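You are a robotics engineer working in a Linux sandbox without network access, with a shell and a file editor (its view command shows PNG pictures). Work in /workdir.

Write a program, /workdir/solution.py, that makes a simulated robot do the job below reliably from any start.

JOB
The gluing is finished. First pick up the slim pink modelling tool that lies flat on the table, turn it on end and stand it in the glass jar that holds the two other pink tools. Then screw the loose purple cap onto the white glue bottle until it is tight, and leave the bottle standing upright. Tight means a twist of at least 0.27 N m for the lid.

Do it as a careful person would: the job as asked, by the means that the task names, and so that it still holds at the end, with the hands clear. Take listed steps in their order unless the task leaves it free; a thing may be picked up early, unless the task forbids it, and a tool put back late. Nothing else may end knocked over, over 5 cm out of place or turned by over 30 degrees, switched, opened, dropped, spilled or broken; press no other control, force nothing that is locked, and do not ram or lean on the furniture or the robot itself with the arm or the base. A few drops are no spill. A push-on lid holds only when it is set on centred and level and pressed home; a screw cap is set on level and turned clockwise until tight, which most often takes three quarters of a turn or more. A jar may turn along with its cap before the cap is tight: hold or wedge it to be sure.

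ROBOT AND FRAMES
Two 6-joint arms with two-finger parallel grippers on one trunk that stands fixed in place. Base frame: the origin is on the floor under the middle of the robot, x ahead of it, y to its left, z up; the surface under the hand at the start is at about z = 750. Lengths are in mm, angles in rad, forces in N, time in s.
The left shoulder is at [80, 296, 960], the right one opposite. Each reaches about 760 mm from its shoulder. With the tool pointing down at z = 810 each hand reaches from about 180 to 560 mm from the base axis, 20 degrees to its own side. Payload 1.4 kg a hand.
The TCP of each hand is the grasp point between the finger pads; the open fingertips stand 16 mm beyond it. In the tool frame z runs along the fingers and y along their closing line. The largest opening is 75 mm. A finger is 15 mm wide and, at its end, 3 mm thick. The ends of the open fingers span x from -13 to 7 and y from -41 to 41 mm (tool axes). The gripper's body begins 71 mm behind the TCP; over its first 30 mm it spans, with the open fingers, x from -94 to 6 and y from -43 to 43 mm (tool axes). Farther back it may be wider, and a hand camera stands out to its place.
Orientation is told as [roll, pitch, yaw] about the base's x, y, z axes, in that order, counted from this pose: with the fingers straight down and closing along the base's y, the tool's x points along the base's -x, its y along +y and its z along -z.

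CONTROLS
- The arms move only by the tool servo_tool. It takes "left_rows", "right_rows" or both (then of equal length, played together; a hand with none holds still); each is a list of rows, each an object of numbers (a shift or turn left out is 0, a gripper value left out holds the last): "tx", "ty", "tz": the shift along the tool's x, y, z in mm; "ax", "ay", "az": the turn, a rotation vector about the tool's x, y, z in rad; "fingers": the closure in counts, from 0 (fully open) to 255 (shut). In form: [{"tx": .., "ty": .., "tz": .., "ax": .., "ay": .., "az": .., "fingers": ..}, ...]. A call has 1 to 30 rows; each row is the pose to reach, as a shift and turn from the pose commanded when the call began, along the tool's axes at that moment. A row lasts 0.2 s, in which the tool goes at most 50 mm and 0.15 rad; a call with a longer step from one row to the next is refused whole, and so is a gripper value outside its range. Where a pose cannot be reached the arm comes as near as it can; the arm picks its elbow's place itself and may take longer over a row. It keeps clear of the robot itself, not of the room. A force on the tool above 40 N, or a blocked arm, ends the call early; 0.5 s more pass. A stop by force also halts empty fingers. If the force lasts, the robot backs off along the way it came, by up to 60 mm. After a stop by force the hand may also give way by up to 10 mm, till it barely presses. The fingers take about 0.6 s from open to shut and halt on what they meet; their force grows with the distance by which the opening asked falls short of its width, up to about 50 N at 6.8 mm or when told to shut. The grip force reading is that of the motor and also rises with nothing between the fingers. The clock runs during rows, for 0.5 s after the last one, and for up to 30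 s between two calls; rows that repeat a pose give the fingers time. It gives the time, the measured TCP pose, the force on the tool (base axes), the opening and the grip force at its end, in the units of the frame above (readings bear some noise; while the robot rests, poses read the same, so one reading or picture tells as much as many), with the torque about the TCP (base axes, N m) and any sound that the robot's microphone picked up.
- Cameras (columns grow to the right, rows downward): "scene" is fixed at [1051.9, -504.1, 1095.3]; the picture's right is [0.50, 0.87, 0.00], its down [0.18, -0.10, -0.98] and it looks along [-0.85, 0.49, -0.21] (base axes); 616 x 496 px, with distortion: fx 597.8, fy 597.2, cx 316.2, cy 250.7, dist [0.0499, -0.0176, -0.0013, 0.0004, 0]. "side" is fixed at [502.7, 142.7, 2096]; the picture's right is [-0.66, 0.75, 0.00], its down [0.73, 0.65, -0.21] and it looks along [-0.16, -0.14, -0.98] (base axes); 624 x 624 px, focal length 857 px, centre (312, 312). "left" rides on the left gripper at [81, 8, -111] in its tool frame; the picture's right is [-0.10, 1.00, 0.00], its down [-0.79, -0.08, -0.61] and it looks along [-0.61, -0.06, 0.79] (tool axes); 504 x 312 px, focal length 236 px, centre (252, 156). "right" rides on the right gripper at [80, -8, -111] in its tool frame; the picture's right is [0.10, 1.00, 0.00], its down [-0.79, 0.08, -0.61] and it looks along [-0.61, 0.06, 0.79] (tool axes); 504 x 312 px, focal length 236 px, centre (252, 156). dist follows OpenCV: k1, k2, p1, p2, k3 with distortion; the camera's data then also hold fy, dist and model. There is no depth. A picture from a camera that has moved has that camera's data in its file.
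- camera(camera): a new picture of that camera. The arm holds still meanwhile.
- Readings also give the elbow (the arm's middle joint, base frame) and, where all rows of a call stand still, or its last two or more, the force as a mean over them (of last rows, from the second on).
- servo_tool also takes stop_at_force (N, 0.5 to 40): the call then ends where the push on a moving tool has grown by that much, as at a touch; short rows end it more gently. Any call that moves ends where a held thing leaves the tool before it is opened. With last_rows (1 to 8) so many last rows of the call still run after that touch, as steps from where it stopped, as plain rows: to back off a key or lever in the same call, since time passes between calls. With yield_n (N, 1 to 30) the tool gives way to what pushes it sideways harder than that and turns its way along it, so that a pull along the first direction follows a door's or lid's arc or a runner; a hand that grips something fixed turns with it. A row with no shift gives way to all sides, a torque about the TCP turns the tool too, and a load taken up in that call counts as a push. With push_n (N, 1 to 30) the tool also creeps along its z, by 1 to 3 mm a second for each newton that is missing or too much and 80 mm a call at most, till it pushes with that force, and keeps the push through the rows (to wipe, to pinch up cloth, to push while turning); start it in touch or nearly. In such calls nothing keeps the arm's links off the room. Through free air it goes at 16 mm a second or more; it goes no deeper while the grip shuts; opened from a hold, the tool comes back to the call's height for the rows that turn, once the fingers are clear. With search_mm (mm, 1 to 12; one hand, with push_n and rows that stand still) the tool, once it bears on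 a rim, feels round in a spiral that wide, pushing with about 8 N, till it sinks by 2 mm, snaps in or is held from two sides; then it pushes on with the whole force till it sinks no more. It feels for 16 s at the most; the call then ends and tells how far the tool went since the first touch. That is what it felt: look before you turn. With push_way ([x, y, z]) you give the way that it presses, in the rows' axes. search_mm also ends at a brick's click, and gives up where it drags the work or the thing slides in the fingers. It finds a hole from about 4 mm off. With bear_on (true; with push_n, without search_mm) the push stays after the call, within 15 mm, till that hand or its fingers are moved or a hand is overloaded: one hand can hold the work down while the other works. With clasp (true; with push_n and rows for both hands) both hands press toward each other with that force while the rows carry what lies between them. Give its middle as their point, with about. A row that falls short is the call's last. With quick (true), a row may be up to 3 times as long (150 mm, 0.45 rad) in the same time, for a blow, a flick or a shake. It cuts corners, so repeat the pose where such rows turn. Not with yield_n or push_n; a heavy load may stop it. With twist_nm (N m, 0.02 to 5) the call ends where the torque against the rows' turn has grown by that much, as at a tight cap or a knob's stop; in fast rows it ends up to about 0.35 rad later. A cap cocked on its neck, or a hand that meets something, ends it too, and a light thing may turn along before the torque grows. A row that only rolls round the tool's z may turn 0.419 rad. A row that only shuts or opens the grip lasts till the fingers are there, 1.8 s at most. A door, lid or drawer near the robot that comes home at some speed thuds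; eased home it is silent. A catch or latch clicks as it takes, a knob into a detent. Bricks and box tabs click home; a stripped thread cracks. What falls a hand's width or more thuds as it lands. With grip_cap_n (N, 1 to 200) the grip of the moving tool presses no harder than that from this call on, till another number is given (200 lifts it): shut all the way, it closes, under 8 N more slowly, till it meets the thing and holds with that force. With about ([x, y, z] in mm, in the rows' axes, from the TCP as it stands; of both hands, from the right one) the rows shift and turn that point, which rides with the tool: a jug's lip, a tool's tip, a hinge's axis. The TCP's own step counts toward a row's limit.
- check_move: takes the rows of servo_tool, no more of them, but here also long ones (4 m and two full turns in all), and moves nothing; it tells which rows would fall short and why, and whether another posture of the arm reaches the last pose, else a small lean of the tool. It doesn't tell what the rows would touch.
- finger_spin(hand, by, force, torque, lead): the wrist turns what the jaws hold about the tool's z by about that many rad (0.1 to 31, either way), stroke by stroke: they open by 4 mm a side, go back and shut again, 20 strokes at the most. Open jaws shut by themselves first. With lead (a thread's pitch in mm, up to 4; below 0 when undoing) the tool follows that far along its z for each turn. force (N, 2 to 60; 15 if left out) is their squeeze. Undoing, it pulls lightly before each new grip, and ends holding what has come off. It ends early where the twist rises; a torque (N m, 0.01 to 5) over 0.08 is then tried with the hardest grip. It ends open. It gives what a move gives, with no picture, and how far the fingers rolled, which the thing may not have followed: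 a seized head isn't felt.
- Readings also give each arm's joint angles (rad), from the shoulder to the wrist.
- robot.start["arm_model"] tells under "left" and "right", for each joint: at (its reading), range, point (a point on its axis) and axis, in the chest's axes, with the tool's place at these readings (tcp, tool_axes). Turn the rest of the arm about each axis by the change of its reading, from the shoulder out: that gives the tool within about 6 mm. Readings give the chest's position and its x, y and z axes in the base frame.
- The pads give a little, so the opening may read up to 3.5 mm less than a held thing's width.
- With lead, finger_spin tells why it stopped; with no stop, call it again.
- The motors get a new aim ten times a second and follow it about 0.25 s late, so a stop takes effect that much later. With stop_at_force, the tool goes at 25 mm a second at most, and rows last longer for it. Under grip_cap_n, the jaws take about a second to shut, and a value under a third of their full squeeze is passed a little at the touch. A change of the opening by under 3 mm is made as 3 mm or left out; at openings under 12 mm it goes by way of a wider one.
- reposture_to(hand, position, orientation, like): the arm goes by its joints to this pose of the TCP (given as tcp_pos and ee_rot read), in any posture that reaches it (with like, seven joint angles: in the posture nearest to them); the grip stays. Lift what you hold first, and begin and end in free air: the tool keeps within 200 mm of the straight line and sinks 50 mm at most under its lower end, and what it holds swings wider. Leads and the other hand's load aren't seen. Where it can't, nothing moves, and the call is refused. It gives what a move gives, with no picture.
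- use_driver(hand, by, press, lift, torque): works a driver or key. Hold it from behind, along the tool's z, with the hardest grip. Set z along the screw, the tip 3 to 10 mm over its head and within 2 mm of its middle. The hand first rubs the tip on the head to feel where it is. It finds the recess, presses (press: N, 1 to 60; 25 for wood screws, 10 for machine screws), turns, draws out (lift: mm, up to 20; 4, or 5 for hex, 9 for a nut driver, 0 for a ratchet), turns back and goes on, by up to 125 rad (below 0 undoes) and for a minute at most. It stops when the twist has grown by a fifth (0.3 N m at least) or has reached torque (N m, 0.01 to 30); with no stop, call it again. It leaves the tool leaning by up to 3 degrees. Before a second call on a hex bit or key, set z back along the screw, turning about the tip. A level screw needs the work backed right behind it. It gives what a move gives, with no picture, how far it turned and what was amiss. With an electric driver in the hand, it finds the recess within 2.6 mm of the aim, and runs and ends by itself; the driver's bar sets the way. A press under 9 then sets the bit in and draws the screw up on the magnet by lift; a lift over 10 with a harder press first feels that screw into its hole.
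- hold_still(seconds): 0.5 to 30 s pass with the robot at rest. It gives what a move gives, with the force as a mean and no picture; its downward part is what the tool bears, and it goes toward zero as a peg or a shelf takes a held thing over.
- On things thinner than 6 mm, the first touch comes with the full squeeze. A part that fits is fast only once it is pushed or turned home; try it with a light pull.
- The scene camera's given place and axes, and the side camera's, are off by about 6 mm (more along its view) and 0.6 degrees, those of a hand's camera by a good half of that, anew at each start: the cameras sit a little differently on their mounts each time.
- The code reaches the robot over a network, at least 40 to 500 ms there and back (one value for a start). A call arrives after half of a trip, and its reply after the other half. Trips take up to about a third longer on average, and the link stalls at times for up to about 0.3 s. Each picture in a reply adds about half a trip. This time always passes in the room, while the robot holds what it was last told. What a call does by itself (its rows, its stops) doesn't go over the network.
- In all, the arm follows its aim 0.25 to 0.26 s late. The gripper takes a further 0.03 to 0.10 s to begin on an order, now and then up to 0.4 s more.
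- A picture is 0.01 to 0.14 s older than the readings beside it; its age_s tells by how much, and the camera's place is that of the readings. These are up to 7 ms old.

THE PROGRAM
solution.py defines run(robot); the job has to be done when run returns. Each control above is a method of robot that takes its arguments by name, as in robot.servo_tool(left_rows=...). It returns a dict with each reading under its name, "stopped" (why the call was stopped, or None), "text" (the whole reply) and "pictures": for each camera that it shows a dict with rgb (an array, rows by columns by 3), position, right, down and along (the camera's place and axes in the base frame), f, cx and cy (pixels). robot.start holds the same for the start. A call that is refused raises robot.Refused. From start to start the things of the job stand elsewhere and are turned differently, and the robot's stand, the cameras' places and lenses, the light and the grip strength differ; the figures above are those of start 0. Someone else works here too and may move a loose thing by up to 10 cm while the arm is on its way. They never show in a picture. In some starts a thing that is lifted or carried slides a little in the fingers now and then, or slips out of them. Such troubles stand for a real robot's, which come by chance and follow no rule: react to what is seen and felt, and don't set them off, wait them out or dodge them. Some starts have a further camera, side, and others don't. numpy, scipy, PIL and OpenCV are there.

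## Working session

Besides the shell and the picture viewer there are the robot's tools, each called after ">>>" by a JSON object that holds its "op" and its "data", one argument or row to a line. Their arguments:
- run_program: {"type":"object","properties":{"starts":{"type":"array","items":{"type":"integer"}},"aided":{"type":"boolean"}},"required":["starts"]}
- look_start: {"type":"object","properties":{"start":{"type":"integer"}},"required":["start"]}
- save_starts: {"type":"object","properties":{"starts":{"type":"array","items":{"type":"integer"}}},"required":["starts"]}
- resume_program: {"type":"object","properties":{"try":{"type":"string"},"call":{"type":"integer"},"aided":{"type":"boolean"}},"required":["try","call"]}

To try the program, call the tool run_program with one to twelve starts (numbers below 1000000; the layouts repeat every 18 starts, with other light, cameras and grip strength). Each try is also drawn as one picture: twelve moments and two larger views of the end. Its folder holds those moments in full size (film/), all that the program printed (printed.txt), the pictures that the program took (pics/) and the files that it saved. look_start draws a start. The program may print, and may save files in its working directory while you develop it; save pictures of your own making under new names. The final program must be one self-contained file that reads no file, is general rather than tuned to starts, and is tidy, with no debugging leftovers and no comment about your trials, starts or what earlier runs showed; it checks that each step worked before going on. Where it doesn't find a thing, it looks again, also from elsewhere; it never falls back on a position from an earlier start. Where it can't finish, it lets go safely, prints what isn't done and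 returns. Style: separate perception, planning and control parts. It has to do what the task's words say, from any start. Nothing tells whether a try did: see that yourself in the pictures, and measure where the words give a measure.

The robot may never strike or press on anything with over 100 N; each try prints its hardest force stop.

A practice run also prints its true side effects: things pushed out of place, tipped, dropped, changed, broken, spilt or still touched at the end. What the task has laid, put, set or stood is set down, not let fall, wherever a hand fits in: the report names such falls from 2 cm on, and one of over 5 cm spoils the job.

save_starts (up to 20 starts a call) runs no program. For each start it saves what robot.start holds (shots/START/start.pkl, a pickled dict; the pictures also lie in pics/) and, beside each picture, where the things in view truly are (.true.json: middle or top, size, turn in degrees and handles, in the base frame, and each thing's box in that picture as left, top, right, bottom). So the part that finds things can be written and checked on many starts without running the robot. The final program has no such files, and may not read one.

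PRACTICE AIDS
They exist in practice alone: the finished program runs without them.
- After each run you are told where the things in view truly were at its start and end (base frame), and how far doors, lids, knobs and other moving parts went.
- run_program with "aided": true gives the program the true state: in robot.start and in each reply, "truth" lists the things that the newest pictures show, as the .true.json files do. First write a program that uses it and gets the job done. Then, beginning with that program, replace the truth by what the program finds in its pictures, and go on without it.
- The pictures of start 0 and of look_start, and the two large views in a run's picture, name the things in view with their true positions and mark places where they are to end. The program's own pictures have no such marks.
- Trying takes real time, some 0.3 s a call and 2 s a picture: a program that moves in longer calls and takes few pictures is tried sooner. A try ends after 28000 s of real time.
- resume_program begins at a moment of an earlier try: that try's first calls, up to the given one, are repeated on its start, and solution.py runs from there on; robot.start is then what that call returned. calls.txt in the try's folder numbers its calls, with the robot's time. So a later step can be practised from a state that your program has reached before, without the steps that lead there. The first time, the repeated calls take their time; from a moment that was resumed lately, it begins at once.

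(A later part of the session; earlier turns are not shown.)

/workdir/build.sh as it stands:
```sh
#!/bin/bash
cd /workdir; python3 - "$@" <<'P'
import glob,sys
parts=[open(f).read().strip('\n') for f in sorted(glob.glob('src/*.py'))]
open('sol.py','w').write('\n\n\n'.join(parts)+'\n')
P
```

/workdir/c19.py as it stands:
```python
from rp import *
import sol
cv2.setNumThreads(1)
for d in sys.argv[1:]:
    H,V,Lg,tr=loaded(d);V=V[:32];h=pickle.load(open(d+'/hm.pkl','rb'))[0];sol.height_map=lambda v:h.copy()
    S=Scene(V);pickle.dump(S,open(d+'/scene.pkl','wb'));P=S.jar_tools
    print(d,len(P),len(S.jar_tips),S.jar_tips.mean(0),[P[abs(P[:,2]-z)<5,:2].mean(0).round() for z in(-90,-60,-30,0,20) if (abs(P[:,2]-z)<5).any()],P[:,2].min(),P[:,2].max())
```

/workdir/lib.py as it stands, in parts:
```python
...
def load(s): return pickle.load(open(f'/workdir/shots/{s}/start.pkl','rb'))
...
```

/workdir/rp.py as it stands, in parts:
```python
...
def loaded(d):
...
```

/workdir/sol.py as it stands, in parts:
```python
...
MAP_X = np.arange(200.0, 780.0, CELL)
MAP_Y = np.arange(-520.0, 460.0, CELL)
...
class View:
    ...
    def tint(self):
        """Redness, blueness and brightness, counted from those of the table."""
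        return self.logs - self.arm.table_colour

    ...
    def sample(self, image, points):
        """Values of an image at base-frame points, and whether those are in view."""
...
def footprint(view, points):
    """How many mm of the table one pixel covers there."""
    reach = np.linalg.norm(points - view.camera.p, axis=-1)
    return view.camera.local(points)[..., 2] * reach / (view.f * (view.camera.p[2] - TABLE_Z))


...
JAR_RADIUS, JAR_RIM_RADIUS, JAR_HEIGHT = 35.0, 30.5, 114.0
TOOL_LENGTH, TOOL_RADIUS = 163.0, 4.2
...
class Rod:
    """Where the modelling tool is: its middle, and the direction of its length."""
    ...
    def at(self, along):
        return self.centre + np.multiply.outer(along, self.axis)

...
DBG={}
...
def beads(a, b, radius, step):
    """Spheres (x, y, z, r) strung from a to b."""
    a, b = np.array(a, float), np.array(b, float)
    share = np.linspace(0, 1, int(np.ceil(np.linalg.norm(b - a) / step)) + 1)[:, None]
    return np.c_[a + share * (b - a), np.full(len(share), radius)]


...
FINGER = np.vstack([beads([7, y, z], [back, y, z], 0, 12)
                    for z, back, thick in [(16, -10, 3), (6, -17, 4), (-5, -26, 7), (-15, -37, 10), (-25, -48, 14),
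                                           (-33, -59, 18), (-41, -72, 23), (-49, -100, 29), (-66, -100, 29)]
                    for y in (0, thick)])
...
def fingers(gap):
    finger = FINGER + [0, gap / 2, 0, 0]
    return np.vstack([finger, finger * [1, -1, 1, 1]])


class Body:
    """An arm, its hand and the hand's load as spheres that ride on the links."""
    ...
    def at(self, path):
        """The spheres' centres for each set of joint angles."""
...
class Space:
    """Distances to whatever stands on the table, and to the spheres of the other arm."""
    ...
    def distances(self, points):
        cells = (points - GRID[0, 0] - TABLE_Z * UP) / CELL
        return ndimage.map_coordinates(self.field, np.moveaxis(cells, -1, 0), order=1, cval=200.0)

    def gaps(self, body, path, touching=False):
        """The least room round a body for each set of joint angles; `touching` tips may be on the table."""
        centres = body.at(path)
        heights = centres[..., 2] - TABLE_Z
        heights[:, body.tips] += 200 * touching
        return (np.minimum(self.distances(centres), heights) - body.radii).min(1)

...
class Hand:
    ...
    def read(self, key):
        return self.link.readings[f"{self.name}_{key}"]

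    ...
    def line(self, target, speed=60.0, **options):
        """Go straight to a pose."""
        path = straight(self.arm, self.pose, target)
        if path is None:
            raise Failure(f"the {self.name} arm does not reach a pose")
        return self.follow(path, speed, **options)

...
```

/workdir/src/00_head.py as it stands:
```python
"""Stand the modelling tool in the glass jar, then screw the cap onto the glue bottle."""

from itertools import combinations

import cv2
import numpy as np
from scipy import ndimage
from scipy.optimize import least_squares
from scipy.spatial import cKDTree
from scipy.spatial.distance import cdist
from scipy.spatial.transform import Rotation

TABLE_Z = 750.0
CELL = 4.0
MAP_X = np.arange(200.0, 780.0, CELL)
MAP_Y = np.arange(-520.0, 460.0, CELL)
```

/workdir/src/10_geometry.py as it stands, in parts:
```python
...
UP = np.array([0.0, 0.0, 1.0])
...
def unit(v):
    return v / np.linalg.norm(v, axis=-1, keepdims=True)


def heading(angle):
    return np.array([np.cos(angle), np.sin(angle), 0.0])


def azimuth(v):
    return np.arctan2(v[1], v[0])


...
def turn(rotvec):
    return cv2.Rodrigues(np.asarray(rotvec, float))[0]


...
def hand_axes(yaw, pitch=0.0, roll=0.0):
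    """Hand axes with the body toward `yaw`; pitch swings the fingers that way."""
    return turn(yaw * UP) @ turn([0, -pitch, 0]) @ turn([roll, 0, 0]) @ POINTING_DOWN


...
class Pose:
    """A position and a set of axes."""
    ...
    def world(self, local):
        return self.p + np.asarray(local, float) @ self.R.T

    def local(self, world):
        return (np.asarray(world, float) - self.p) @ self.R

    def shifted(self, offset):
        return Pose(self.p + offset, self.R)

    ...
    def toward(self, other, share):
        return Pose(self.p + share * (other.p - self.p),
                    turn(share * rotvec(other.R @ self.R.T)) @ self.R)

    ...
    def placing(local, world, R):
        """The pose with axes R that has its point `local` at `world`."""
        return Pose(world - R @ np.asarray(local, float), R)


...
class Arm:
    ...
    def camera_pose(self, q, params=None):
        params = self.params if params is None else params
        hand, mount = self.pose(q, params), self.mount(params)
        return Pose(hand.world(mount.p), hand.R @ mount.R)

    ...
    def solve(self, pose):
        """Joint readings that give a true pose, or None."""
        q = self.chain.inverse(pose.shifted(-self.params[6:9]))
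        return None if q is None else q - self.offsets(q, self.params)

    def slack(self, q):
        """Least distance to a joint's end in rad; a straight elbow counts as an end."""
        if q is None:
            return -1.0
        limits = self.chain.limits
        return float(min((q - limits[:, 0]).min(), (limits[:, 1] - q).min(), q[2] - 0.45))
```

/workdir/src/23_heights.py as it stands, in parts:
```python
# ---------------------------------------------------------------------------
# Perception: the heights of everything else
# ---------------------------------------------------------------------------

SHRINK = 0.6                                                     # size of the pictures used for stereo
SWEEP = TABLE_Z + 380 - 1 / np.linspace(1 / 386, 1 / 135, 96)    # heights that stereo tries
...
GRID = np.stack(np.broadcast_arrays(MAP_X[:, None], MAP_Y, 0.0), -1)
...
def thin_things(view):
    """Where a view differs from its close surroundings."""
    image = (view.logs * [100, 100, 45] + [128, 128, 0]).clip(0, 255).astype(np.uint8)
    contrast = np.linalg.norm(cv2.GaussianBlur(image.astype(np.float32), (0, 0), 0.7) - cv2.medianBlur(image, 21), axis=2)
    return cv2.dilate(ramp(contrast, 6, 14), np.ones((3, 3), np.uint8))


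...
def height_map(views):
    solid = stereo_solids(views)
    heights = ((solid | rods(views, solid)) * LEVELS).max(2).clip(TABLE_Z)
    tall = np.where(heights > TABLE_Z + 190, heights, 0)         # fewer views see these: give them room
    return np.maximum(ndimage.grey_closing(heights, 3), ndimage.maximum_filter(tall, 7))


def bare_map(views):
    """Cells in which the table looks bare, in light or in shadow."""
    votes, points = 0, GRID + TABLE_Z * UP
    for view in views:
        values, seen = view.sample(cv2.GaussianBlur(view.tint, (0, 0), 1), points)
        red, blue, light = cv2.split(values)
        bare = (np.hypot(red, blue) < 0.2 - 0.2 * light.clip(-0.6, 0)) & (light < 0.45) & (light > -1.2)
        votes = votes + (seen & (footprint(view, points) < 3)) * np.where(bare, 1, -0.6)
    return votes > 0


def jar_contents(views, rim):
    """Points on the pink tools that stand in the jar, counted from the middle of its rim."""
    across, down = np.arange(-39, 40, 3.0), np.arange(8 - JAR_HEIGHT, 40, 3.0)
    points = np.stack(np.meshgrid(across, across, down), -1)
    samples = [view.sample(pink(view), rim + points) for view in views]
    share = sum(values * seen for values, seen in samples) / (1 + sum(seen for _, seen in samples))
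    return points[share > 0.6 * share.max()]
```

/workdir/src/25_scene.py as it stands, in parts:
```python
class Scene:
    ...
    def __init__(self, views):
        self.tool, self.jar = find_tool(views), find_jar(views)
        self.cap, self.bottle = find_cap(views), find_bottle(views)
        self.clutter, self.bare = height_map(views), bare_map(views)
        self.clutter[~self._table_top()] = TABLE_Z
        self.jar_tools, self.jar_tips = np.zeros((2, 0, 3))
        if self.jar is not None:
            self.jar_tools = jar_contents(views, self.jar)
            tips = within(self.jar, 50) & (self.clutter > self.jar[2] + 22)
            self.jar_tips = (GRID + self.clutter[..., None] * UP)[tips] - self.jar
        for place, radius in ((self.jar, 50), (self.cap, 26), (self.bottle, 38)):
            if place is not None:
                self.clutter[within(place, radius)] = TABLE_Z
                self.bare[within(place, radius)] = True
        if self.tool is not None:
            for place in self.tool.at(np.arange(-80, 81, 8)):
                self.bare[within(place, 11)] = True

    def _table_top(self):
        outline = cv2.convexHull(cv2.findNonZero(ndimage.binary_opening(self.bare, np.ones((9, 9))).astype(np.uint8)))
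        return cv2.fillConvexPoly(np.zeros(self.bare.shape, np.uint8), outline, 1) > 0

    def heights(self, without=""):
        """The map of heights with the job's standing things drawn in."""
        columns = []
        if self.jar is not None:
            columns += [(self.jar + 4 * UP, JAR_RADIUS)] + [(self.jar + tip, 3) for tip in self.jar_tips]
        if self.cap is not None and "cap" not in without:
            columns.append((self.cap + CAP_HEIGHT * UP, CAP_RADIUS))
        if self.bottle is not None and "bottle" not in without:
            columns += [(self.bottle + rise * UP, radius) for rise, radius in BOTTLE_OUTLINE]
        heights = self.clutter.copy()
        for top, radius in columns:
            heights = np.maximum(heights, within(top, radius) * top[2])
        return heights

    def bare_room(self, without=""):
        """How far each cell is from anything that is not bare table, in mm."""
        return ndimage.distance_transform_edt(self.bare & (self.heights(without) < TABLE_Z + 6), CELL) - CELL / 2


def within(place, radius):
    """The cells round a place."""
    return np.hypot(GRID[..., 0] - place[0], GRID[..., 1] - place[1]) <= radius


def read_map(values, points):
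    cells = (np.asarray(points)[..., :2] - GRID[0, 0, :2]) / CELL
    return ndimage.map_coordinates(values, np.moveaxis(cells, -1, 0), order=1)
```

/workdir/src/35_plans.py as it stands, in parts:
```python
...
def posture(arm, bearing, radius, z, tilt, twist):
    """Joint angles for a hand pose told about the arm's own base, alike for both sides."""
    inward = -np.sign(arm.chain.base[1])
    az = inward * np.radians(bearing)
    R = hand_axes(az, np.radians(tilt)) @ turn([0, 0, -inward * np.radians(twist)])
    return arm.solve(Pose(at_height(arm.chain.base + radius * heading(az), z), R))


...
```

View /workdir/v/a.png

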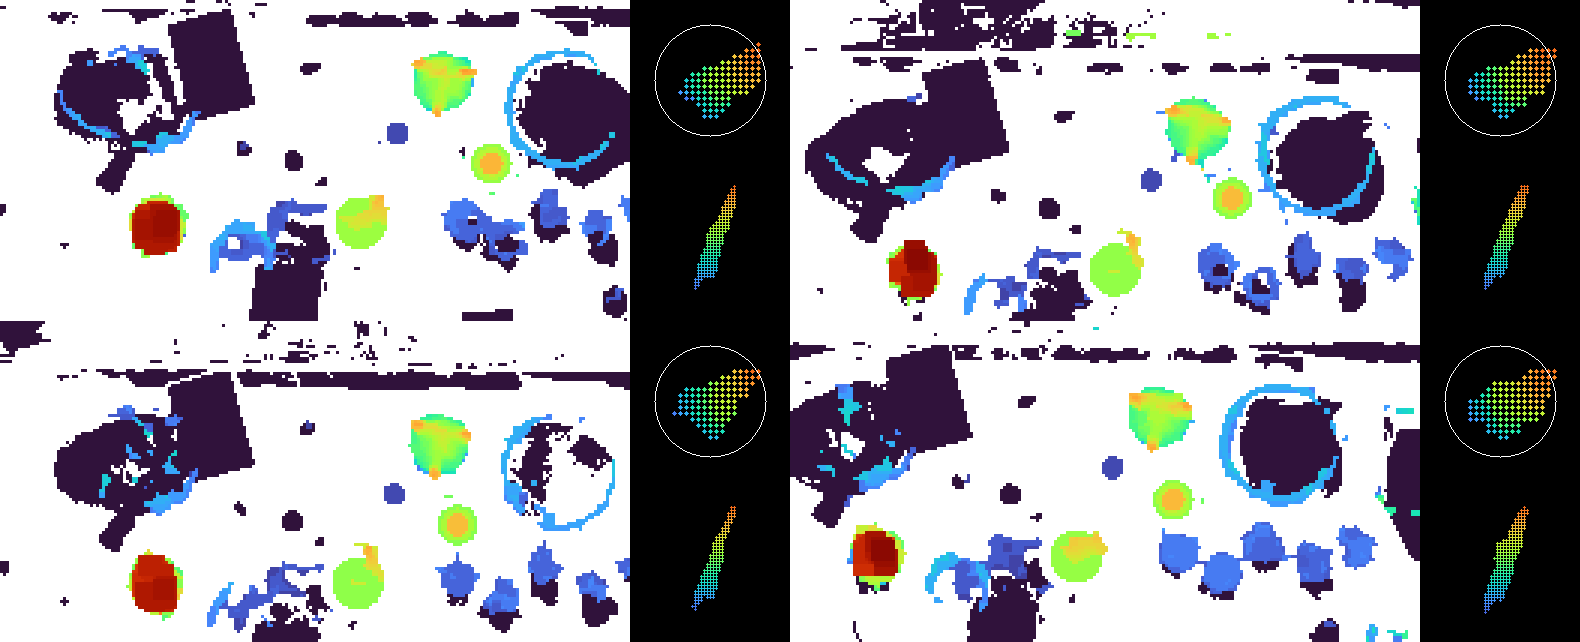

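```bash
cd /workdir; python - <<'EOF'
s=open('src/23_heights.py').read()
s=s.replace('''def bare_map(views):
    """Cells in which the table looks bare, in light or in shadow."""''','''def bare_map(views, shade):
    """Cells in which the table looks bare, or at most `shade` darker."""''')
s=s.replace("bare = (np.hypot(red, blue) < 0.2 - 0.2 * light.clip(-0.6, 0)) & (light < 0.45) & (light > -1.2)","bare = (np.hypot(red, blue) < 0.1 + 0.15 * shade) & (light < 0.45) & (light > -shade)")
s=s.replace('''def jar_contents''','''def table_top(views):
    """The cells that lie on the table."""
    parts = ndimage.label(ndimage.binary_opening(bare_map(views, 0.4), np.ones((7, 7))))[0]
    large = np.isin(parts, np.flatnonzero(np.bincount(parts.ravel()) > 600)) & (parts > 0)
    outline = cv2.convexHull(cv2.findNonZero(large.astype(np.uint8)))
    return cv2.fillConvexPoly(np.zeros(large.shape, np.uint8), outline, 1) > 0


def jar_contents''')
open('src/23_heights.py','w').write(s)
s=open('src/25_scene.py').read()
s=s.replace('''        self.clutter, self.bare = height_map(views), bare_map(views)
        self.clutter[~self._table_top()] = TABLE_Z
''','''        top = table_top(views)
        self.bare = bare_map(views, 0.9) & top
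        self.clutter = np.where(ndimage.binary_dilation(top, iterations=4), height_map(views), TABLE_Z)
''')
a=s.index("    def _table_top");b=s.index("    def heights")
s=s[:a]+s[b:]
s=s.replace('''                self.clutter[within(place, radius)] = TABLE_Z
''','''                fringe = within(place, radius + 7) & (self.clutter > TABLE_Z + 70) & (place is self.bottle)
                self.clutter[within(place, radius) | fringe] = TABLE_Z
''')
open('src/25_scene.py','w').write(s)
s=open('src/35_plans.py').read()
s='''# ---------------------------------------------------------------------------
# Planning: where to look from
# ---------------------------------------------------------------------------

'''+s+'''

def viewpoints(body, space, target, count, ahead=0.5):
    """Joint angles from which a hand's camera sees a point, close by and from different sides."""
    arm, found = body.arm, []
    for bearing, radius, twist in product(range(-15, 60, 7), range(240, 520, 45), range(-110, 111, 22)):
        q = posture(arm, bearing, radius, 1030, max(2, (radius - 215) / 10.5), twist)
        if arm.slack(q) > 0.05:
            camera = arm.camera_pose(q)
            x, y, depth = camera.local(target)
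            if abs(x) < 0.65 * depth and -0.45 * depth < y < (0.1 if abs(x) > 0.4 * depth else -0.2) * depth:
                found.append((q, camera.p - target))
    found = [(q, offset) for q, offset in found if space.gaps(body, [q])[0] > 22]
    chosen = []
    while found and len(chosen) < count:
        def worth(index):
            offset = found[index][1]
            novelty = min([ahead] + [np.linalg.norm(unit(offset) - unit(other)) for _, other in chosen])
            return novelty / np.linalg.norm(offset)
        chosen.append(found.pop(max(range(len(found)), key=worth)))
    return [q for q, _ in sorted(chosen, key=lambda pair: pair[0][5])]
'''
s=s.replace("count, ahead=0.5","count").replace("min([ahead]","min([0.45]")
open('src/35_plans.py','w').write(s)
EOF
sed -i 's/^from itertools import combinations/from itertools import combinations, product/' src/00_head.py
cat > src/36_toolplans.py <<'EOF'
# ---------------------------------------------------------------------------
# Planning: the modelling tool
# ---------------------------------------------------------------------------

TOOL_GAP = 30.0             # opening of the fingers round the tool
TOOL_END_GRIP = 36.0        # how far from its middle the tool is held to stand it in the jar
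HOVER = 40.0                # height from which a hand goes straight down to a grip
AMPLE = 16.0                # more room than this is no better


class ToolGrip:
    """A way to hold the lying tool: the hand's body toward one end, and its camera toward the other."""

    def __init__(self, way, along, pitch, roll):
        self.way, self.along, self.pitch, self.roll = way, along, np.radians(pitch), np.radians(roll)

    def pose(self, rod, rise=0.0):
        axis = self.way * rod.axis
        R = turn(self.roll * axis) @ hand_axes(azimuth(axis), self.pitch)
        lowest = (fingers(2 * TOOL_RADIUS)[:, :3] @ R[2]).min()
        return Pose.placing([-1.5, 0, 12], rod.at(self.way * self.along), R).shifted(
            (rise - lowest - TOOL_RADIUS + R[2] @ [-1.5, 0, 12]) * UP)

    def held(self, rod):
        """The tool in the hand's frame, its axis toward the short end."""
        pose = self.pose(rod)
        return Rod(pose.local(rod.centre), self.way * rod.axis @ pose.R)

    def room(self, body, space, rod):
        return space.room(body, [self.pose(rod, rise) for rise in (HOVER, 0)], touching=True)


def tool_spheres(held):
    return beads(*held.at([-TOOL_LENGTH / 2, TOOL_LENGTH / 2]), TOOL_RADIUS, 10)


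def jar_slot(scene):
    """A nearly upright place in the jar that is clear of the other tools and leans away from them."""
    others = cKDTree(np.vstack([scene.jar_tools, [0, 0, 999]]))
    slots = []
    for bearing, swing in product(np.radians(np.arange(0, 360, 10)), np.radians([-30, 30])):
        foot, neck = 16 * heading(bearing) - (JAR_HEIGHT - 6) * UP, 18 * heading(bearing + swing)
        slots.append((others.query(np.linspace(foot, neck, 12)[2:])[0].clip(0, 18).__pow__(-2).mean(), foot, neck))
    _, foot, neck = min(slots, key=lambda slot: slot[0])
    return Rod(scene.jar + foot + TOOL_LENGTH / 2 * unit(neck - foot), neck - foot)


def holding(held, rod, yaw):
    """The hand pose, pointing toward `yaw`, that has the held tool at a nearly upright place."""
    def frame(axis, ahead):
        side = unit(np.cross(axis, ahead))
        return np.array([axis, side, np.cross(axis, side)]).T
    return Pose.placing(held.centre, rod.centre, frame(rod.axis, heading(yaw)) @ frame(held.axis, UP).T)


def plan_insertion(arm, space, scene, held, slot):
    """Room, and the hand's poses over the jar, down in it, and drawn back from it."""
    body, best = Body(arm, TOOL_GAP), (-999.0, None)
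    sunk = holding(held, slot, 0).world(FINGER[FINGER[:, 2] > -30, :3])[:, 2].min() - (scene.jar[2] + 9)
    place = Rod(slot.at(max(-sunk, 0)), slot.axis)
    radial = azimuth(scene.jar - arm.chain.base)
    for swing in np.radians(np.arange(-50, 51, 10)):
        down = holding(held, place, radial + swing)
        over = down.shifted((scene.jar[2] + 22 - place.at(-TOOL_LENGTH / 2)[2]) * slot.axis)
        back = down.shifted(-65 * heading(radial + swing) + 12 * UP)
        poses = [over.toward(down, share) for share in (0, 0.3, 0.6)] + [back]
        if space.room(body, [down]) > -999:
            behind = Body(arm, TOOL_GAP)
            behind.radii = np.where(np.isin(np.arange(len(body.radii)), body.tips), -30, body.radii)
            room = min(space.room(behind, poses + [down]), 30) - 6 * abs(swing)
            best = max(best, (room, (over, down, back)), key=lambda pair: pair[0])
    return best


def best_grip(body, space, rod, grips, bonus=lambda grip: 0.0):
    """The grip with the most room, preferring an upright hand; gives its worth too."""
    rated = [(min(grip.room(body, space, rod), AMPLE) - 12 * abs(grip.roll) + bonus(grip), grip) for grip in grips]
    return max(rated, key=lambda pair: pair[0])


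def plan_tool(arm, scene):
    """The grip to take, and where to lay the tool first if it cannot be taken by its end where it is."""
    space, body, rod, slot = Space(scene.heights()), Body(arm, TOOL_GAP), scene.tool, jar_slot(scene)
    insertions = {}
    for pitch in (-12, -5, 3, 10):
        grip = ToolGrip(1, TOOL_END_GRIP, pitch, 0)
        insertions[grip.pitch] = min(plan_insertion(arm, space, scene, grip.held(rod), slot)[0] - AMPLE - 4, 0)
    ends = [ToolGrip(way, TOOL_END_GRIP, np.degrees(pitch), roll)
            for way, pitch, roll in product((1, -1), insertions, (0, -10, 10))]

    def end_grip(rod):
        return best_grip(body, space, rod, ends, lambda grip: min(insertions.items(), key=lambda item: abs(item[0] - grip.pitch))[1])

    worth, grip = end_grip(rod)
    if worth > 8:
        return grip, None
    first_worth, first = best_grip(body, space, rod, [ToolGrip(*values) for values in product(
        (1, -1), (-36, -24, -12, 0, 12, 24), (-10, 0, 10, 20, 30), (0, -10, 10, -20, 20))],
        lambda grip: -abs(grip.along) / 20 - 4 * abs(grip.pitch))
    bare, options = scene.bare_room(), []
    for x, y, swing in product(*[np.arange(-140, 141, 14)] * 2, np.radians(np.arange(-90, 91, 15))):
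        place = Rod(rod.centre + [x, y, 0], turn(swing * UP) @ rod.axis)
        spare = read_map(bare, place.at(np.linspace(-85, 85, 15))).min()
        if spare > 7:
            options.append((np.hypot(x, y) / 40 + 2 * abs(swing) + max(14 - spare, 0) / 2, place))
    best = (worth, grip, None)
    for effort, place in sorted(options, key=lambda pair: pair[0]):
        if AMPLE - effort < best[0]:
            break
        laying = min(first.room(body, space, place), first_worth + 8)
        if laying - effort > best[0]:
            best = max(best, (min(laying, end_grip(place)[0]) - effort, first, place), key=lambda row: row[0])
    DBG['plan'] = worth, first_worth, best[0], insertions
    return best[1:] if best[0] > -6 else (None, None)
EOF
sh build.sh; export OMP_NUM_THREADS=1 OPENBLAS_NUM_THREADS=1
python c19.py runs/017_start{0,1,4,5} >/dev/null & python c19.py runs/017_start{10,15,20,27} >/dev/null; wait
cat > t9.py <<'EOF'
from rp import *
for s in(0,1,4,5,10,15,20,27):
    d=f'runs/017_start{s}';H,V,Lg,tr=loaded(d);S=pickle.load(open(d+'/scene.pkl','rb'));t=time.time();g,pl=plan_tool(H['right'].arm,S);sl=jar_slot(S)
    print(s,'%.1fs'%(time.time()-t),np.array(DBG['plan'][:3]),np.array(list(DBG['plan'][3].values())),g and (g.way,g.along,*np.degrees([g.pitch,g.roll]).round().tolist()),pl and ((pl.centre-S.tool.centre)[:2],round(np.degrees(azimuth(pl.axis)))),sl.at(-81.5)-S.jar,sl.axis)
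EOF
python t9.py
```

```text
0 0.6s [-28.71  10.71  12.93] [    0.       0.     -10.62 -1019.  ] (1, -36, 20.0, -10.0) (array([-98.,  28.]), 93) [ -16.    0. -108.] [ 0.   -0.08  1.  ]
1 1.8s [-37.55  11.41   5.37] [   -5.98    -7.14 -1019.   -1019.  ] (1, -36, 10.0, -10.0) (array([-126.,   70.]), 108) [ -15.76    2.78 -108.  ] [-0.01 -0.08  1.  ]
4 0.6s [-2.31 10.71 12.81] [    0.     0. -1019. -1019.] (1, -36, 20.0, -10.0) (array([-98.,  42.]), 93) [ -15.76    2.78 -108.  ] [-0.01 -0.08  1.  ]
5 0.6s [-4.12 11.41 12.63] [    0.      -0.03   -23.02 -1019.  ] (1, -36, 10.0, -10.0) (array([-98.,  56.]), 93) [ -16.    0. -108.] [ 0.   -0.08  1.  ]
10 0.8s [-20.96  11.41  11.69] [   -0.81    -1.83   -23.61 -1019.  ] (1, -36, 10.0, -10.0) (array([-98.,   0.]), 107) [ -16.    0. -108.] [ 0.   -0.08  1.  ]
15 0.7s [-2.37 10.4  12.65] [    0.       0.     -16.61 -1019.  ] (1, -36, 10.0, -10.0) (array([-98.,  56.]), 92) [ -15.04   -5.47 -108.  ] [ 0.03 -0.08  1.  ]
20 0.6s [-23.09  10.71  12.65] [    0.       0.     -10.22 -1019.  ] (1, -36, 20.0, -10.0) (array([-98.,  56.]), 93) [ -15.76    2.78 -108.  ] [-0.01 -0.08  1.  ]
27 0.5s [-31.8   10.71  12.81] [    0.       0.     -13.71 -1019.  ] (1, -36, 20.0, -10.0) (array([-98.,  42.]), 93) [ -15.04    5.47 -108.  ] [-0.02 -0.08  1.  ]
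```

```bash
cd /workdir; python - <<'EOF'
s=open('src/23_heights.py').read()
s=s.replace('''def table_top''','''def litter_map(views):
    """Cells in which something thin lies on the table, such as a cord."""
    points, votes, count = GRID + (TABLE_Z + 1) * UP, 0, 0
    for view in views:
        values, seen = view.sample(cv2.dilate(thin_things(view) * (view.tint[..., 2] > 0), np.ones((3, 3))), points)
        seen &= footprint(view, points) < 3
        votes, count = votes + seen * values, count + seen
    return votes > 0.5 * (count + 1)


def table_top''')
open('src/23_heights.py','w').write(s)
s=open('src/25_scene.py').read()
s=s.replace("bare_map(views, 0.9) & top","bare_map(views, 0.9) & ~litter_map(views) & top")
open('src/25_scene.py','w').write(s)
EOF
sh build.sh; export OMP_NUM_THREADS=1 OPENBLAS_NUM_THREADS=1
python c19.py runs/017_start{0,1,4,5} >/dev/null & python c19.py runs/017_start{10,15,20,27} >/dev/null; wait
cat >> t9.py <<'EOF'
    h=S.heights();I=cv2.applyColorMap(((h-750)/240*255).clip(0,255).astype(np.uint8),cv2.COLORMAP_TURBO);I[(h<755)&S.bare]=(255,255,255);I=cv2.resize(I,None,fx=3,fy=3,interpolation=cv2.INTER_NEAREST)
    px=lambda p:(int((p[1]-MAP_Y[0])*.75+1.5),int((p[0]-MAP_X[0])*.75+1.5))
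    for r,c in((S.tool,(255,0,255)),(pl,(0,160,0))):
        if r: cv2.line(I,px(r.at(-81)),px(r.at(81)),c,3)
    ims=globals().get('ims',[])+[I[30:350,90:520]]
cv2.imwrite('v/a.png',np.vstack([np.hstack(ims[i:i+4]) for i in(0,4)]))
EOF
python t9.py | cut -c1-150
```

```text
0 0.7s [-28.71  10.71  -6.03] [    0.       0.     -10.62 -1019.  ] None None [ -16.    0. -108.] [ 0.   -0.08  1.  ]
1 0.7s [-37.55  11.41  -3.98] [   -5.98    -7.14 -1019.   -1019.  ] (1, -36, 10.0, -10.0) (array([-84.,  98.]), -12) [ -15.76    2.78 -108.  ] [-0.01 
4 0.6s [-2.31 10.71 -2.31] [    0.     0. -1019. -1019.] (-1, 36.0, -12.0, 10.0) None [ -15.76    2.78 -108.  ] [-0.01 -0.08  1.  ]
5 0.5s [-4.12 11.41 -4.12] [    0.      -0.03   -23.02 -1019.  ] (-1, 36.0, -5.0, 10.0) None [ -16.    0. -108.] [ 0.   -0.08  1.  ]
10 0.5s [-20.96  11.41  -4.15] [   -0.81    -1.83   -23.61 -1019.  ] (1, -36, 10.0, -10.0) (array([-28., -56.]), 77) [ -16.    0. -108.] [ 0.   -0.08 
15 0.5s [-2.37 10.4  -2.37] [    0.       0.     -16.61 -1019.  ] (-1, 36.0, -5.0, 10.0) None [ -15.04   -5.47 -108.  ] [ 0.03 -0.08  1.  ]
20 0.6s [-23.09  10.71  -2.76] [    0.       0.     -10.22 -1019.  ] (1, -36, 20.0, -10.0) (array([-140.,  126.]), 153) [ -15.76    2.78 -108.  ] [-0.
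27 0.5s [-31.8   10.71  -2.52] [    0.       0.     -13.71 -1019.  ] (1, -36, 20.0, -10.0) (array([-28., -56.]), 78) [ -15.04    5.47 -108.  ] [-0.02 
```

View /workdir/v/a.png

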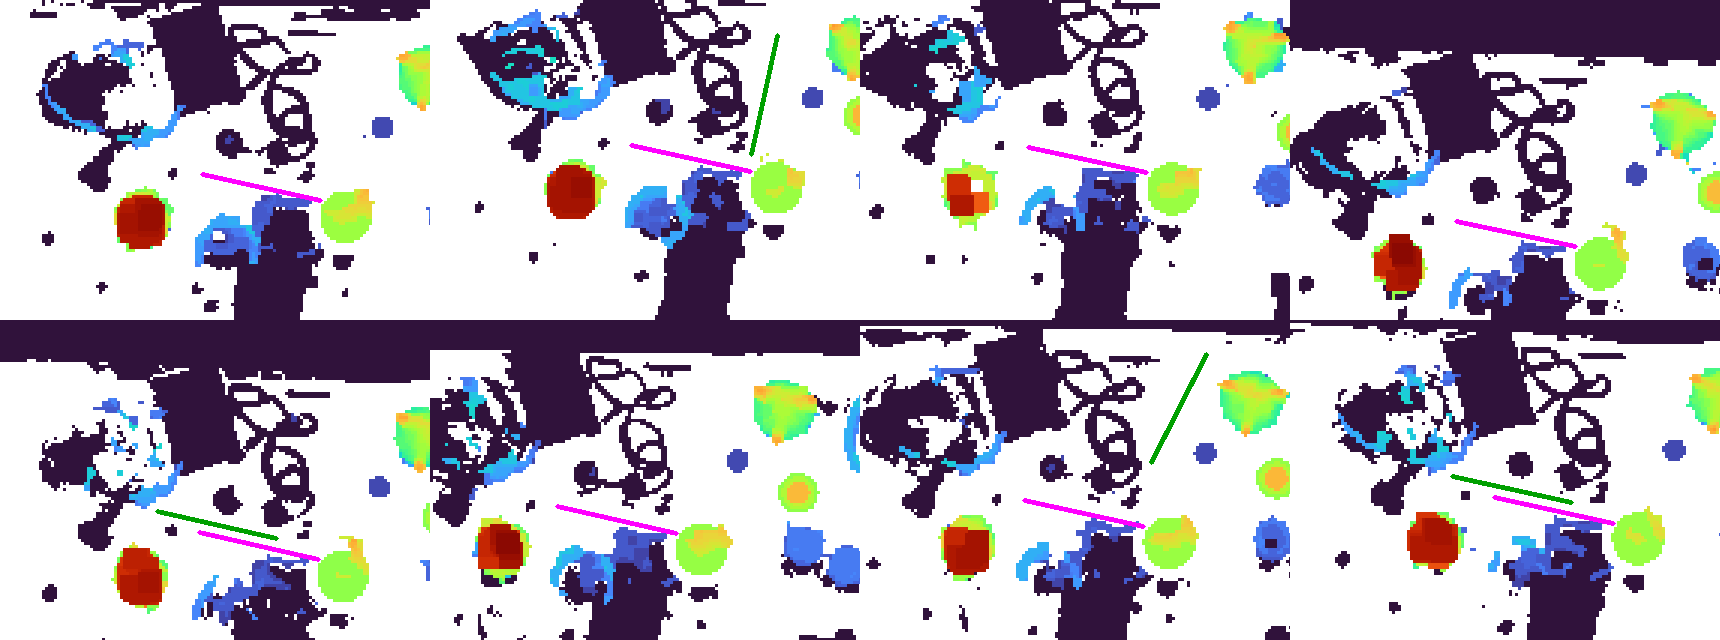

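```bash
cd /workdir; python - <<'EOF'
s=open('src/25_scene.py').read()
s=s.replace("self.bare = bare_map(views, 0.9) & ~litter_map(views) & top","self.bare = top & ~large_parts(~bare_map(views, 0.9) | litter_map(views), 18)")
open('src/25_scene.py','w').write(s)
s=open('src/23_heights.py').read()
s=s.replace('''def table_top(views):
    """The cells that lie on the table."""
    parts = ndimage.label(ndimage.binary_opening(bare_map(views, 0.4), np.ones((7, 7))))[0]
    large = np.isin(parts, np.flatnonzero(np.bincount(parts.ravel()) > 600)) & (parts > 0)
''','''def large_parts(cells, least):
    parts = ndimage.label(cells, np.ones((3, 3)))[0]
    return cells & (np.bincount(parts.ravel())[parts] >= least)


def table_top(views):
    """The cells that lie on the table."""
    large = large_parts(ndimage.binary_opening(bare_map(views, 0.4), np.ones((7, 7))), 600)
''')
open('src/23_heights.py','w').write(s)
s=open('src/36_toolplans.py').read()
a=s.index("def best_grip")
s=s[:a]+'''def first(pair):
    return pair[0]


def end_grips(arm, space, scene):
    """Grips near either end of the tool, each with what it costs at the jar."""
    grips, slot = [], jar_slot(scene)
    for pitch in (-14, -9, -3, 3):
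        held = ToolGrip(1, TOOL_END_GRIP, pitch, 0).held(scene.tool)
        cost = max(AMPLE + 4 - plan_insertion(arm, space, scene, held, slot)[0], 0)
        grips += [(cost + abs(roll) / 6, ToolGrip(way, TOOL_END_GRIP, pitch, roll))
                  for way, roll in product((1, -1), (0, -10, 10)) if cost < 25]
    return grips


def laying_places(scene):
    """Bare places for the tool, each with the effort of getting it there."""
    bare, rod, places = scene.bare_room(), scene.tool, []
    for x, y, swing in product(*[np.arange(-150, 151, 10)] * 2, np.radians(np.arange(-90, 91, 10))):
        place = Rod(rod.centre + [x, y, 0], heading(azimuth(rod.axis) + swing))
        if read_map(bare, place.centre[None])[0] > 5:
            spare = read_map(bare, place.at(np.linspace(-82, 82, 21))).min()
            if spare > 5:
                places.append((np.hypot(x, y) / 35 + 3 * abs(swing) + max(12 - spare, 0) / 2, place))
    return sorted(places, key=first)[:700]


def plan_tool(arm, scene):
    """The grip to take; and, if the tool cannot be taken by an end where it lies, the pose to lay it down at."""
    space, body = Space(scene.heights()), Body(arm, TOOL_GAP)
    ends = end_grips(arm, space, scene)

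    def rate(grips, rod):
        return [(min(grip.room(body, space, rod), AMPLE) - cost, grip) for cost, grip in grips]

    def best(grips, rod):
        return max(rate(grips, rod), key=first, default=(-999.0, None))

    plans = [(*best(ends, scene.tool), None)]
    if plans[0][0] < 8:
        grips = [(abs(along) / 25 + (abs(pitch) + abs(roll)) / 8, ToolGrip(way, along, pitch, roll)) for way, along, pitch, roll
                 in product((1, -1), range(-36, 25, 6), (-10, 0, 10, 20, 30), (0, -10, 10, -20, 20))]
        takes = sorted(rate(grips, scene.tool), key=first)[-25:]
        places = [(best(ends, place)[0] - effort, place) for effort, place in laying_places(scene)]
        for (worth, place), (taking, grip) in product(sorted(places, key=first)[-12:], takes):
            laying, lay = best([(abs(roll) / 8, ToolGrip(grip.way, grip.along, np.degrees(grip.pitch), roll))
                                for roll in (0, -10, 10)], place)
            marks = [worth, taking, laying]
            plans.append((min(marks) + np.mean(marks) / 4, grip, (lay, place)))
    worth, grip, relay = max(plans, key=first)
    DBG['plan'] = plans[0][0], worth, len(ends)
    return (grip, relay) if worth > -4 else (None, None)
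'''
s=s.replace("key=lambda pair: pair[0])\n    return best","key=first)\n    return best")
open('src/36_toolplans.py','w').write(s)
s=open('t9.py').read()
s=s.replace("sl=jar_slot(S)","lay=pl and pl[0];pl=pl and pl[1]").replace("np.array(list(DBG['plan'][3].values())),","").replace(",sl.at(-81.5)-S.jar,sl.axis",",lay and np.degrees(lay.roll)")
open('t9.py','w').write(s)
EOF
sh build.sh; export OMP_NUM_THREADS=1 OPENBLAS_NUM_THREADS=1
python c19.py runs/017_start{0,1,4,5} >/dev/null & python c19.py runs/017_start{10,15,20,27} >/dev/null; wait; python t9.py
```

```text
0 3.9s [-22.52   9.73  24.  ] (1, -30, 10.0, -20.0) (array([-30., -60.]), 78) -10.0
1 3.5s [-36.57   6.48  18.  ] (1, -36, 20.0, -10.0) (array([ 150., -150.]), 78) 0.0
4 3.8s [ 0.41  2.41 18.  ] (1, -30, 0.0, -20.0) (array([-20., -80.]), 98) -10.0
5 3.3s [-3.67  6.49 24.  ] (1, -24, 0.0, -20.0) (array([-20., -90.]), 78) -10.0
10 3.5s [-26.25   9.92  24.  ] (1, -30, 0.0, -20.0) (array([-20., -80.]), 77) -10.0
15 4.1s [-2.26  7.21 24.  ] (1, -36, 10.0, -10.0) (array([-10.,   0.]), 77) -10.0
20 4.1s [-19.41   7.9   24.  ] (1, -30, 0.0, -20.0) (array([-20., -80.]), 78) -10.0
27 4.0s [-31.37   7.25  24.  ] (1, -36, 0.0, -20.0) (array([-20., -80.]), 98) -10.0
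```

```bash
cd /workdir; cat > t10.py <<'EOF'
from rp import *
def why(sp,b,pose,touch=True):
    q=b.arm.solve(pose)
    if b.arm.slack(q)<.04: return 'unreach'
    c=b.at([q])[0];g=sp.distances(c)-b.radii;i=g.argmin();return '%.0f@%s'%(g[i],pose.local(c[i]).round().astype(int).tolist())
if __name__=='__main__':
  for s in(0,1,4,10,15):
    d=f'runs/017_start{s}';H,V,Lg,tr=loaded(d);S=pickle.load(open(d+'/scene.pkl','rb'));a=H['right'].arm;sp=Space(S.heights());b=Body(a,TOOL_GAP);r=S.tool
    print(s,[(c.__round__(1),round(np.degrees(g.pitch))) for c,g in end_grips(a,sp,S)[::6]])
    print('  take',[why(sp,b,ToolGrip(1,*v).pose(r)) for v in((-30,0,0),(-30,0,-10),(-36,0,0),(-36,10,0),(-36,10,-10))])
    for sh in((-15,-70),(-20,-80),(-25,-75)):
        p=Rod(r.centre+[*sh,0],r.axis);print('  ',sh,read_map(S.bare_room(),p.at(np.linspace(-82,82,21))).min().round(),[why(sp,b,ToolGrip(1,*v).pose(p)) for v in((-30,0,0),(-30,0,-10),(36,-9,0),(36,-9,-10),(36,-3,0))])
EOF
python t10.py
```

```text
0 [(0.0, -14), (0.0, -9), (0.0, -3), (np.float64(10.6), 3)]
  take ['2@[-26, -22, -4]', '3@[-26, -22, -4]', '4@[-37, -25, -14]', '4@[87, -9, -119]', '13@[-26, -22, -5]']
   (-15, -70) 7.0 ['5@[7, -44, -66]', '12@[7, -44, -49]', '-1@[-81, -36, -166]', '-5@[-83, -34, -166]', '3@[-37, -25, -14]']
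   (-20, -80) 12.0 ['-1@[7, -44, -66]', '9@[7, 38, -41]', '4@[-81, -36, -166]', '2@[-83, -34, -166]', '7@[-37, -25, -14]']
   (-25, -75) 12.0 ['6@[7, -44, -66]', '11@[7, 38, -41]', '-2@[-82, -36, -166]', '1@[-83, -34, -166]', '6@[-37, -25, -14]']
1 [(np.float64(5.8), -14), (np.float64(6.3), -9), (np.float64(11.2), -3)]
  take ['4@[-37, -25, -15]', '8@[-37, -25, -15]', '7@[-15, -38, -41]', '8@[-15, -38, -41]', '18@[-26, -22, -5]']
   (-15, -70) 7.0 ['4@[7, -44, -66]', '13@[7, -44, -49]', '1@[-37, -25, -15]', '2@[-85, -32, -166]', '5@[-37, -25, -15]']
   (-20, -80) 13.0 ['1@[-4, -33, -78]', '8@[7, -44, -49]', '7@[-17, -44, -49]', '7@[-85, -32, -166]', '8@[-17, -44, -49]']
   (-25, -75) 8.0 ['7@[7, -44, -49]', '8@[7, 38, -41]', '5@[-48, -29, -25]', '2@[-85, -32, -166]', '10@[-48, -29, -25]']
4 [(0.0, -14), (0.0, -9), (np.float64(1.5), -3)]
  take ['1@[-26, -15, -5]', '2@[-26, -15, -5]', '4@[-5, -44, -49]', '6@[-17, -44, -49]', '12@[-26, -15, -5]']
   (-15, -70) 8.0 ['2@[-4, -33, -78]', '8@[7, -44, -49]', '0@[-37, -15, -15]', '4@[-82, -36, -166]', '3@[-37, -15, -15]']
   (-20, -80) 12.0 ['-3@[-4, -33, -78]', '11@[7, -44, -49]', '4@[-37, -15, -15]', '7@[-37, -15, -15]', '7@[-5, -44, -49]']
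   (-25, -75) 7.0 ['4@[-4, -33, -78]', '15@[7, 29, -25]', '1@[-37, -25, -15]', '6@[-37, -25, -15]', '5@[-37, -25, -15]']
10 [(np.float64(0.7), -14), (np.float64(1.0), -9), (np.float64(4.4), -3), (np.float64(23.6), 3)]
  take ['unreach', '10@[-26, -22, -5]', 'unreach', '7@[88, -9, -120]', '20@[-26, -22, -5]']
   (-15, -70) 8.0 ['6@[7, -44, -66]', '16@[7, -44, -49]', 'unreach', 'unreach', 'unreach']
   (-20, -80) 12.0 ['4@[-4, -33, -78]', '9@[7, 33, -33]', 'unreach', '15@[-48, -15, -25]', 'unreach']
   (-25, -75) 6.0 ['10@[7, -44, -66]', '10@[7, 33, -33]', 'unreach', '15@[-48, -29, -25]', 'unreach']
15 [(0.0, -14), (0.0, -9), (np.float64(1.5), -3), (np.float64(16.6), 3)]
  take ['5@[-26, -22, -5]', '5@[-26, -22, -5]', '5@[7, -44, -49]', '3@[88, -9, -120]', '15@[7, -44, -49]']
   (-15, -70) 6.0 ['0@[7, -44, -49]', '9@[7, -44, -49]', '1@[-37, -15, -15]', '2@[-75, -41, -166]', '4@[-37, -15, -15]']
   (-20, -80) 11.0 ['-3@[-4, -33, -78]', '6@[7, -44, -49]', '6@[7, -44, -49]', '9@[-37, -25, -15]', '4@[7, -44, -49]']
   (-25, -75) 8.0 ['3@[7, -44, -49]', '11@[7, 33, -33]', '4@[-37, -25, -15]', '7@[-75, -42, -166]', '7@[-37, -25, -15]']
```

```bash
cd /workdir; sed -i 's/^TOOL_GAP = 30.0 /TOOL_GAP = 23.0 /; s/^AMPLE = 16.0 /AMPLE = 12.0 /; s/(0, -10, 10, -20, 20))\]/(0, -6, 6, -12, 12))]/; s/cost = max(AMPLE + 4 - plan/cost = max(AMPLE + 6 - plan/; s/for way, roll in product((1, -1), (0, -10, 10)) if cost < 25/for way, roll in product((1, -1), (0, -6, 6, -12, 12)) if cost < 25/; s/abs(roll) \/ 6,/abs(roll) \/ 8,/; s/if plans\[0\]\[0\] < 8/if plans[0][0] < 6/; s/for roll in (0, -10, 10)\], place/for roll in (0, -6, 6, -12, 12)], place/; s/places.append((np.hypot(x, y) \/ 35 + 3/places.append((np.hypot(x, y) \/ 40 + 3/' src/36_toolplans.py; sh build.sh; OMP_NUM_THREADS=1 python t9.py
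```

```text
0 6.5s [-21.26   8.86  40.  ] (1, -36, 0.0, -12.0) (array([-20., -70.]), 78) -6.000000000000001
1 5.4s [-34.89   5.75  30.  ] (1, -30, 30.0, 0.0) (array([ 150., -140.]), 78) 0.0
4 5.5s [-2.47  7.26 30.  ] (1, -36, 0.0, -6.0) (array([-20., -70.]), 88) -12.000000000000002
5 5.2s [-1.69 10.14 40.  ] (1, -36, 0.0, -6.0) (array([-20., -70.]), 78) -6.000000000000001
10 5.5s [-17.5   10.86  40.  ] (1, -30, 0.0, -12.0) (array([-20., -80.]), 87) -6.000000000000001
15 6.4s [ 1.34  7.95 40.  ] (1, -36, 0.0, -12.0) (array([-20., -70.]), 77) -12.000000000000002
20 6.6s [-18.15   9.45  40.  ] (1, -36, 0.0, -12.0) (array([-20., -70.]), 88) -6.000000000000001
27 6.1s [-28.42   7.89  40.  ] (1, -30, 10.0, -12.0) (array([-20., -70.]), 88) -12.000000000000002
```

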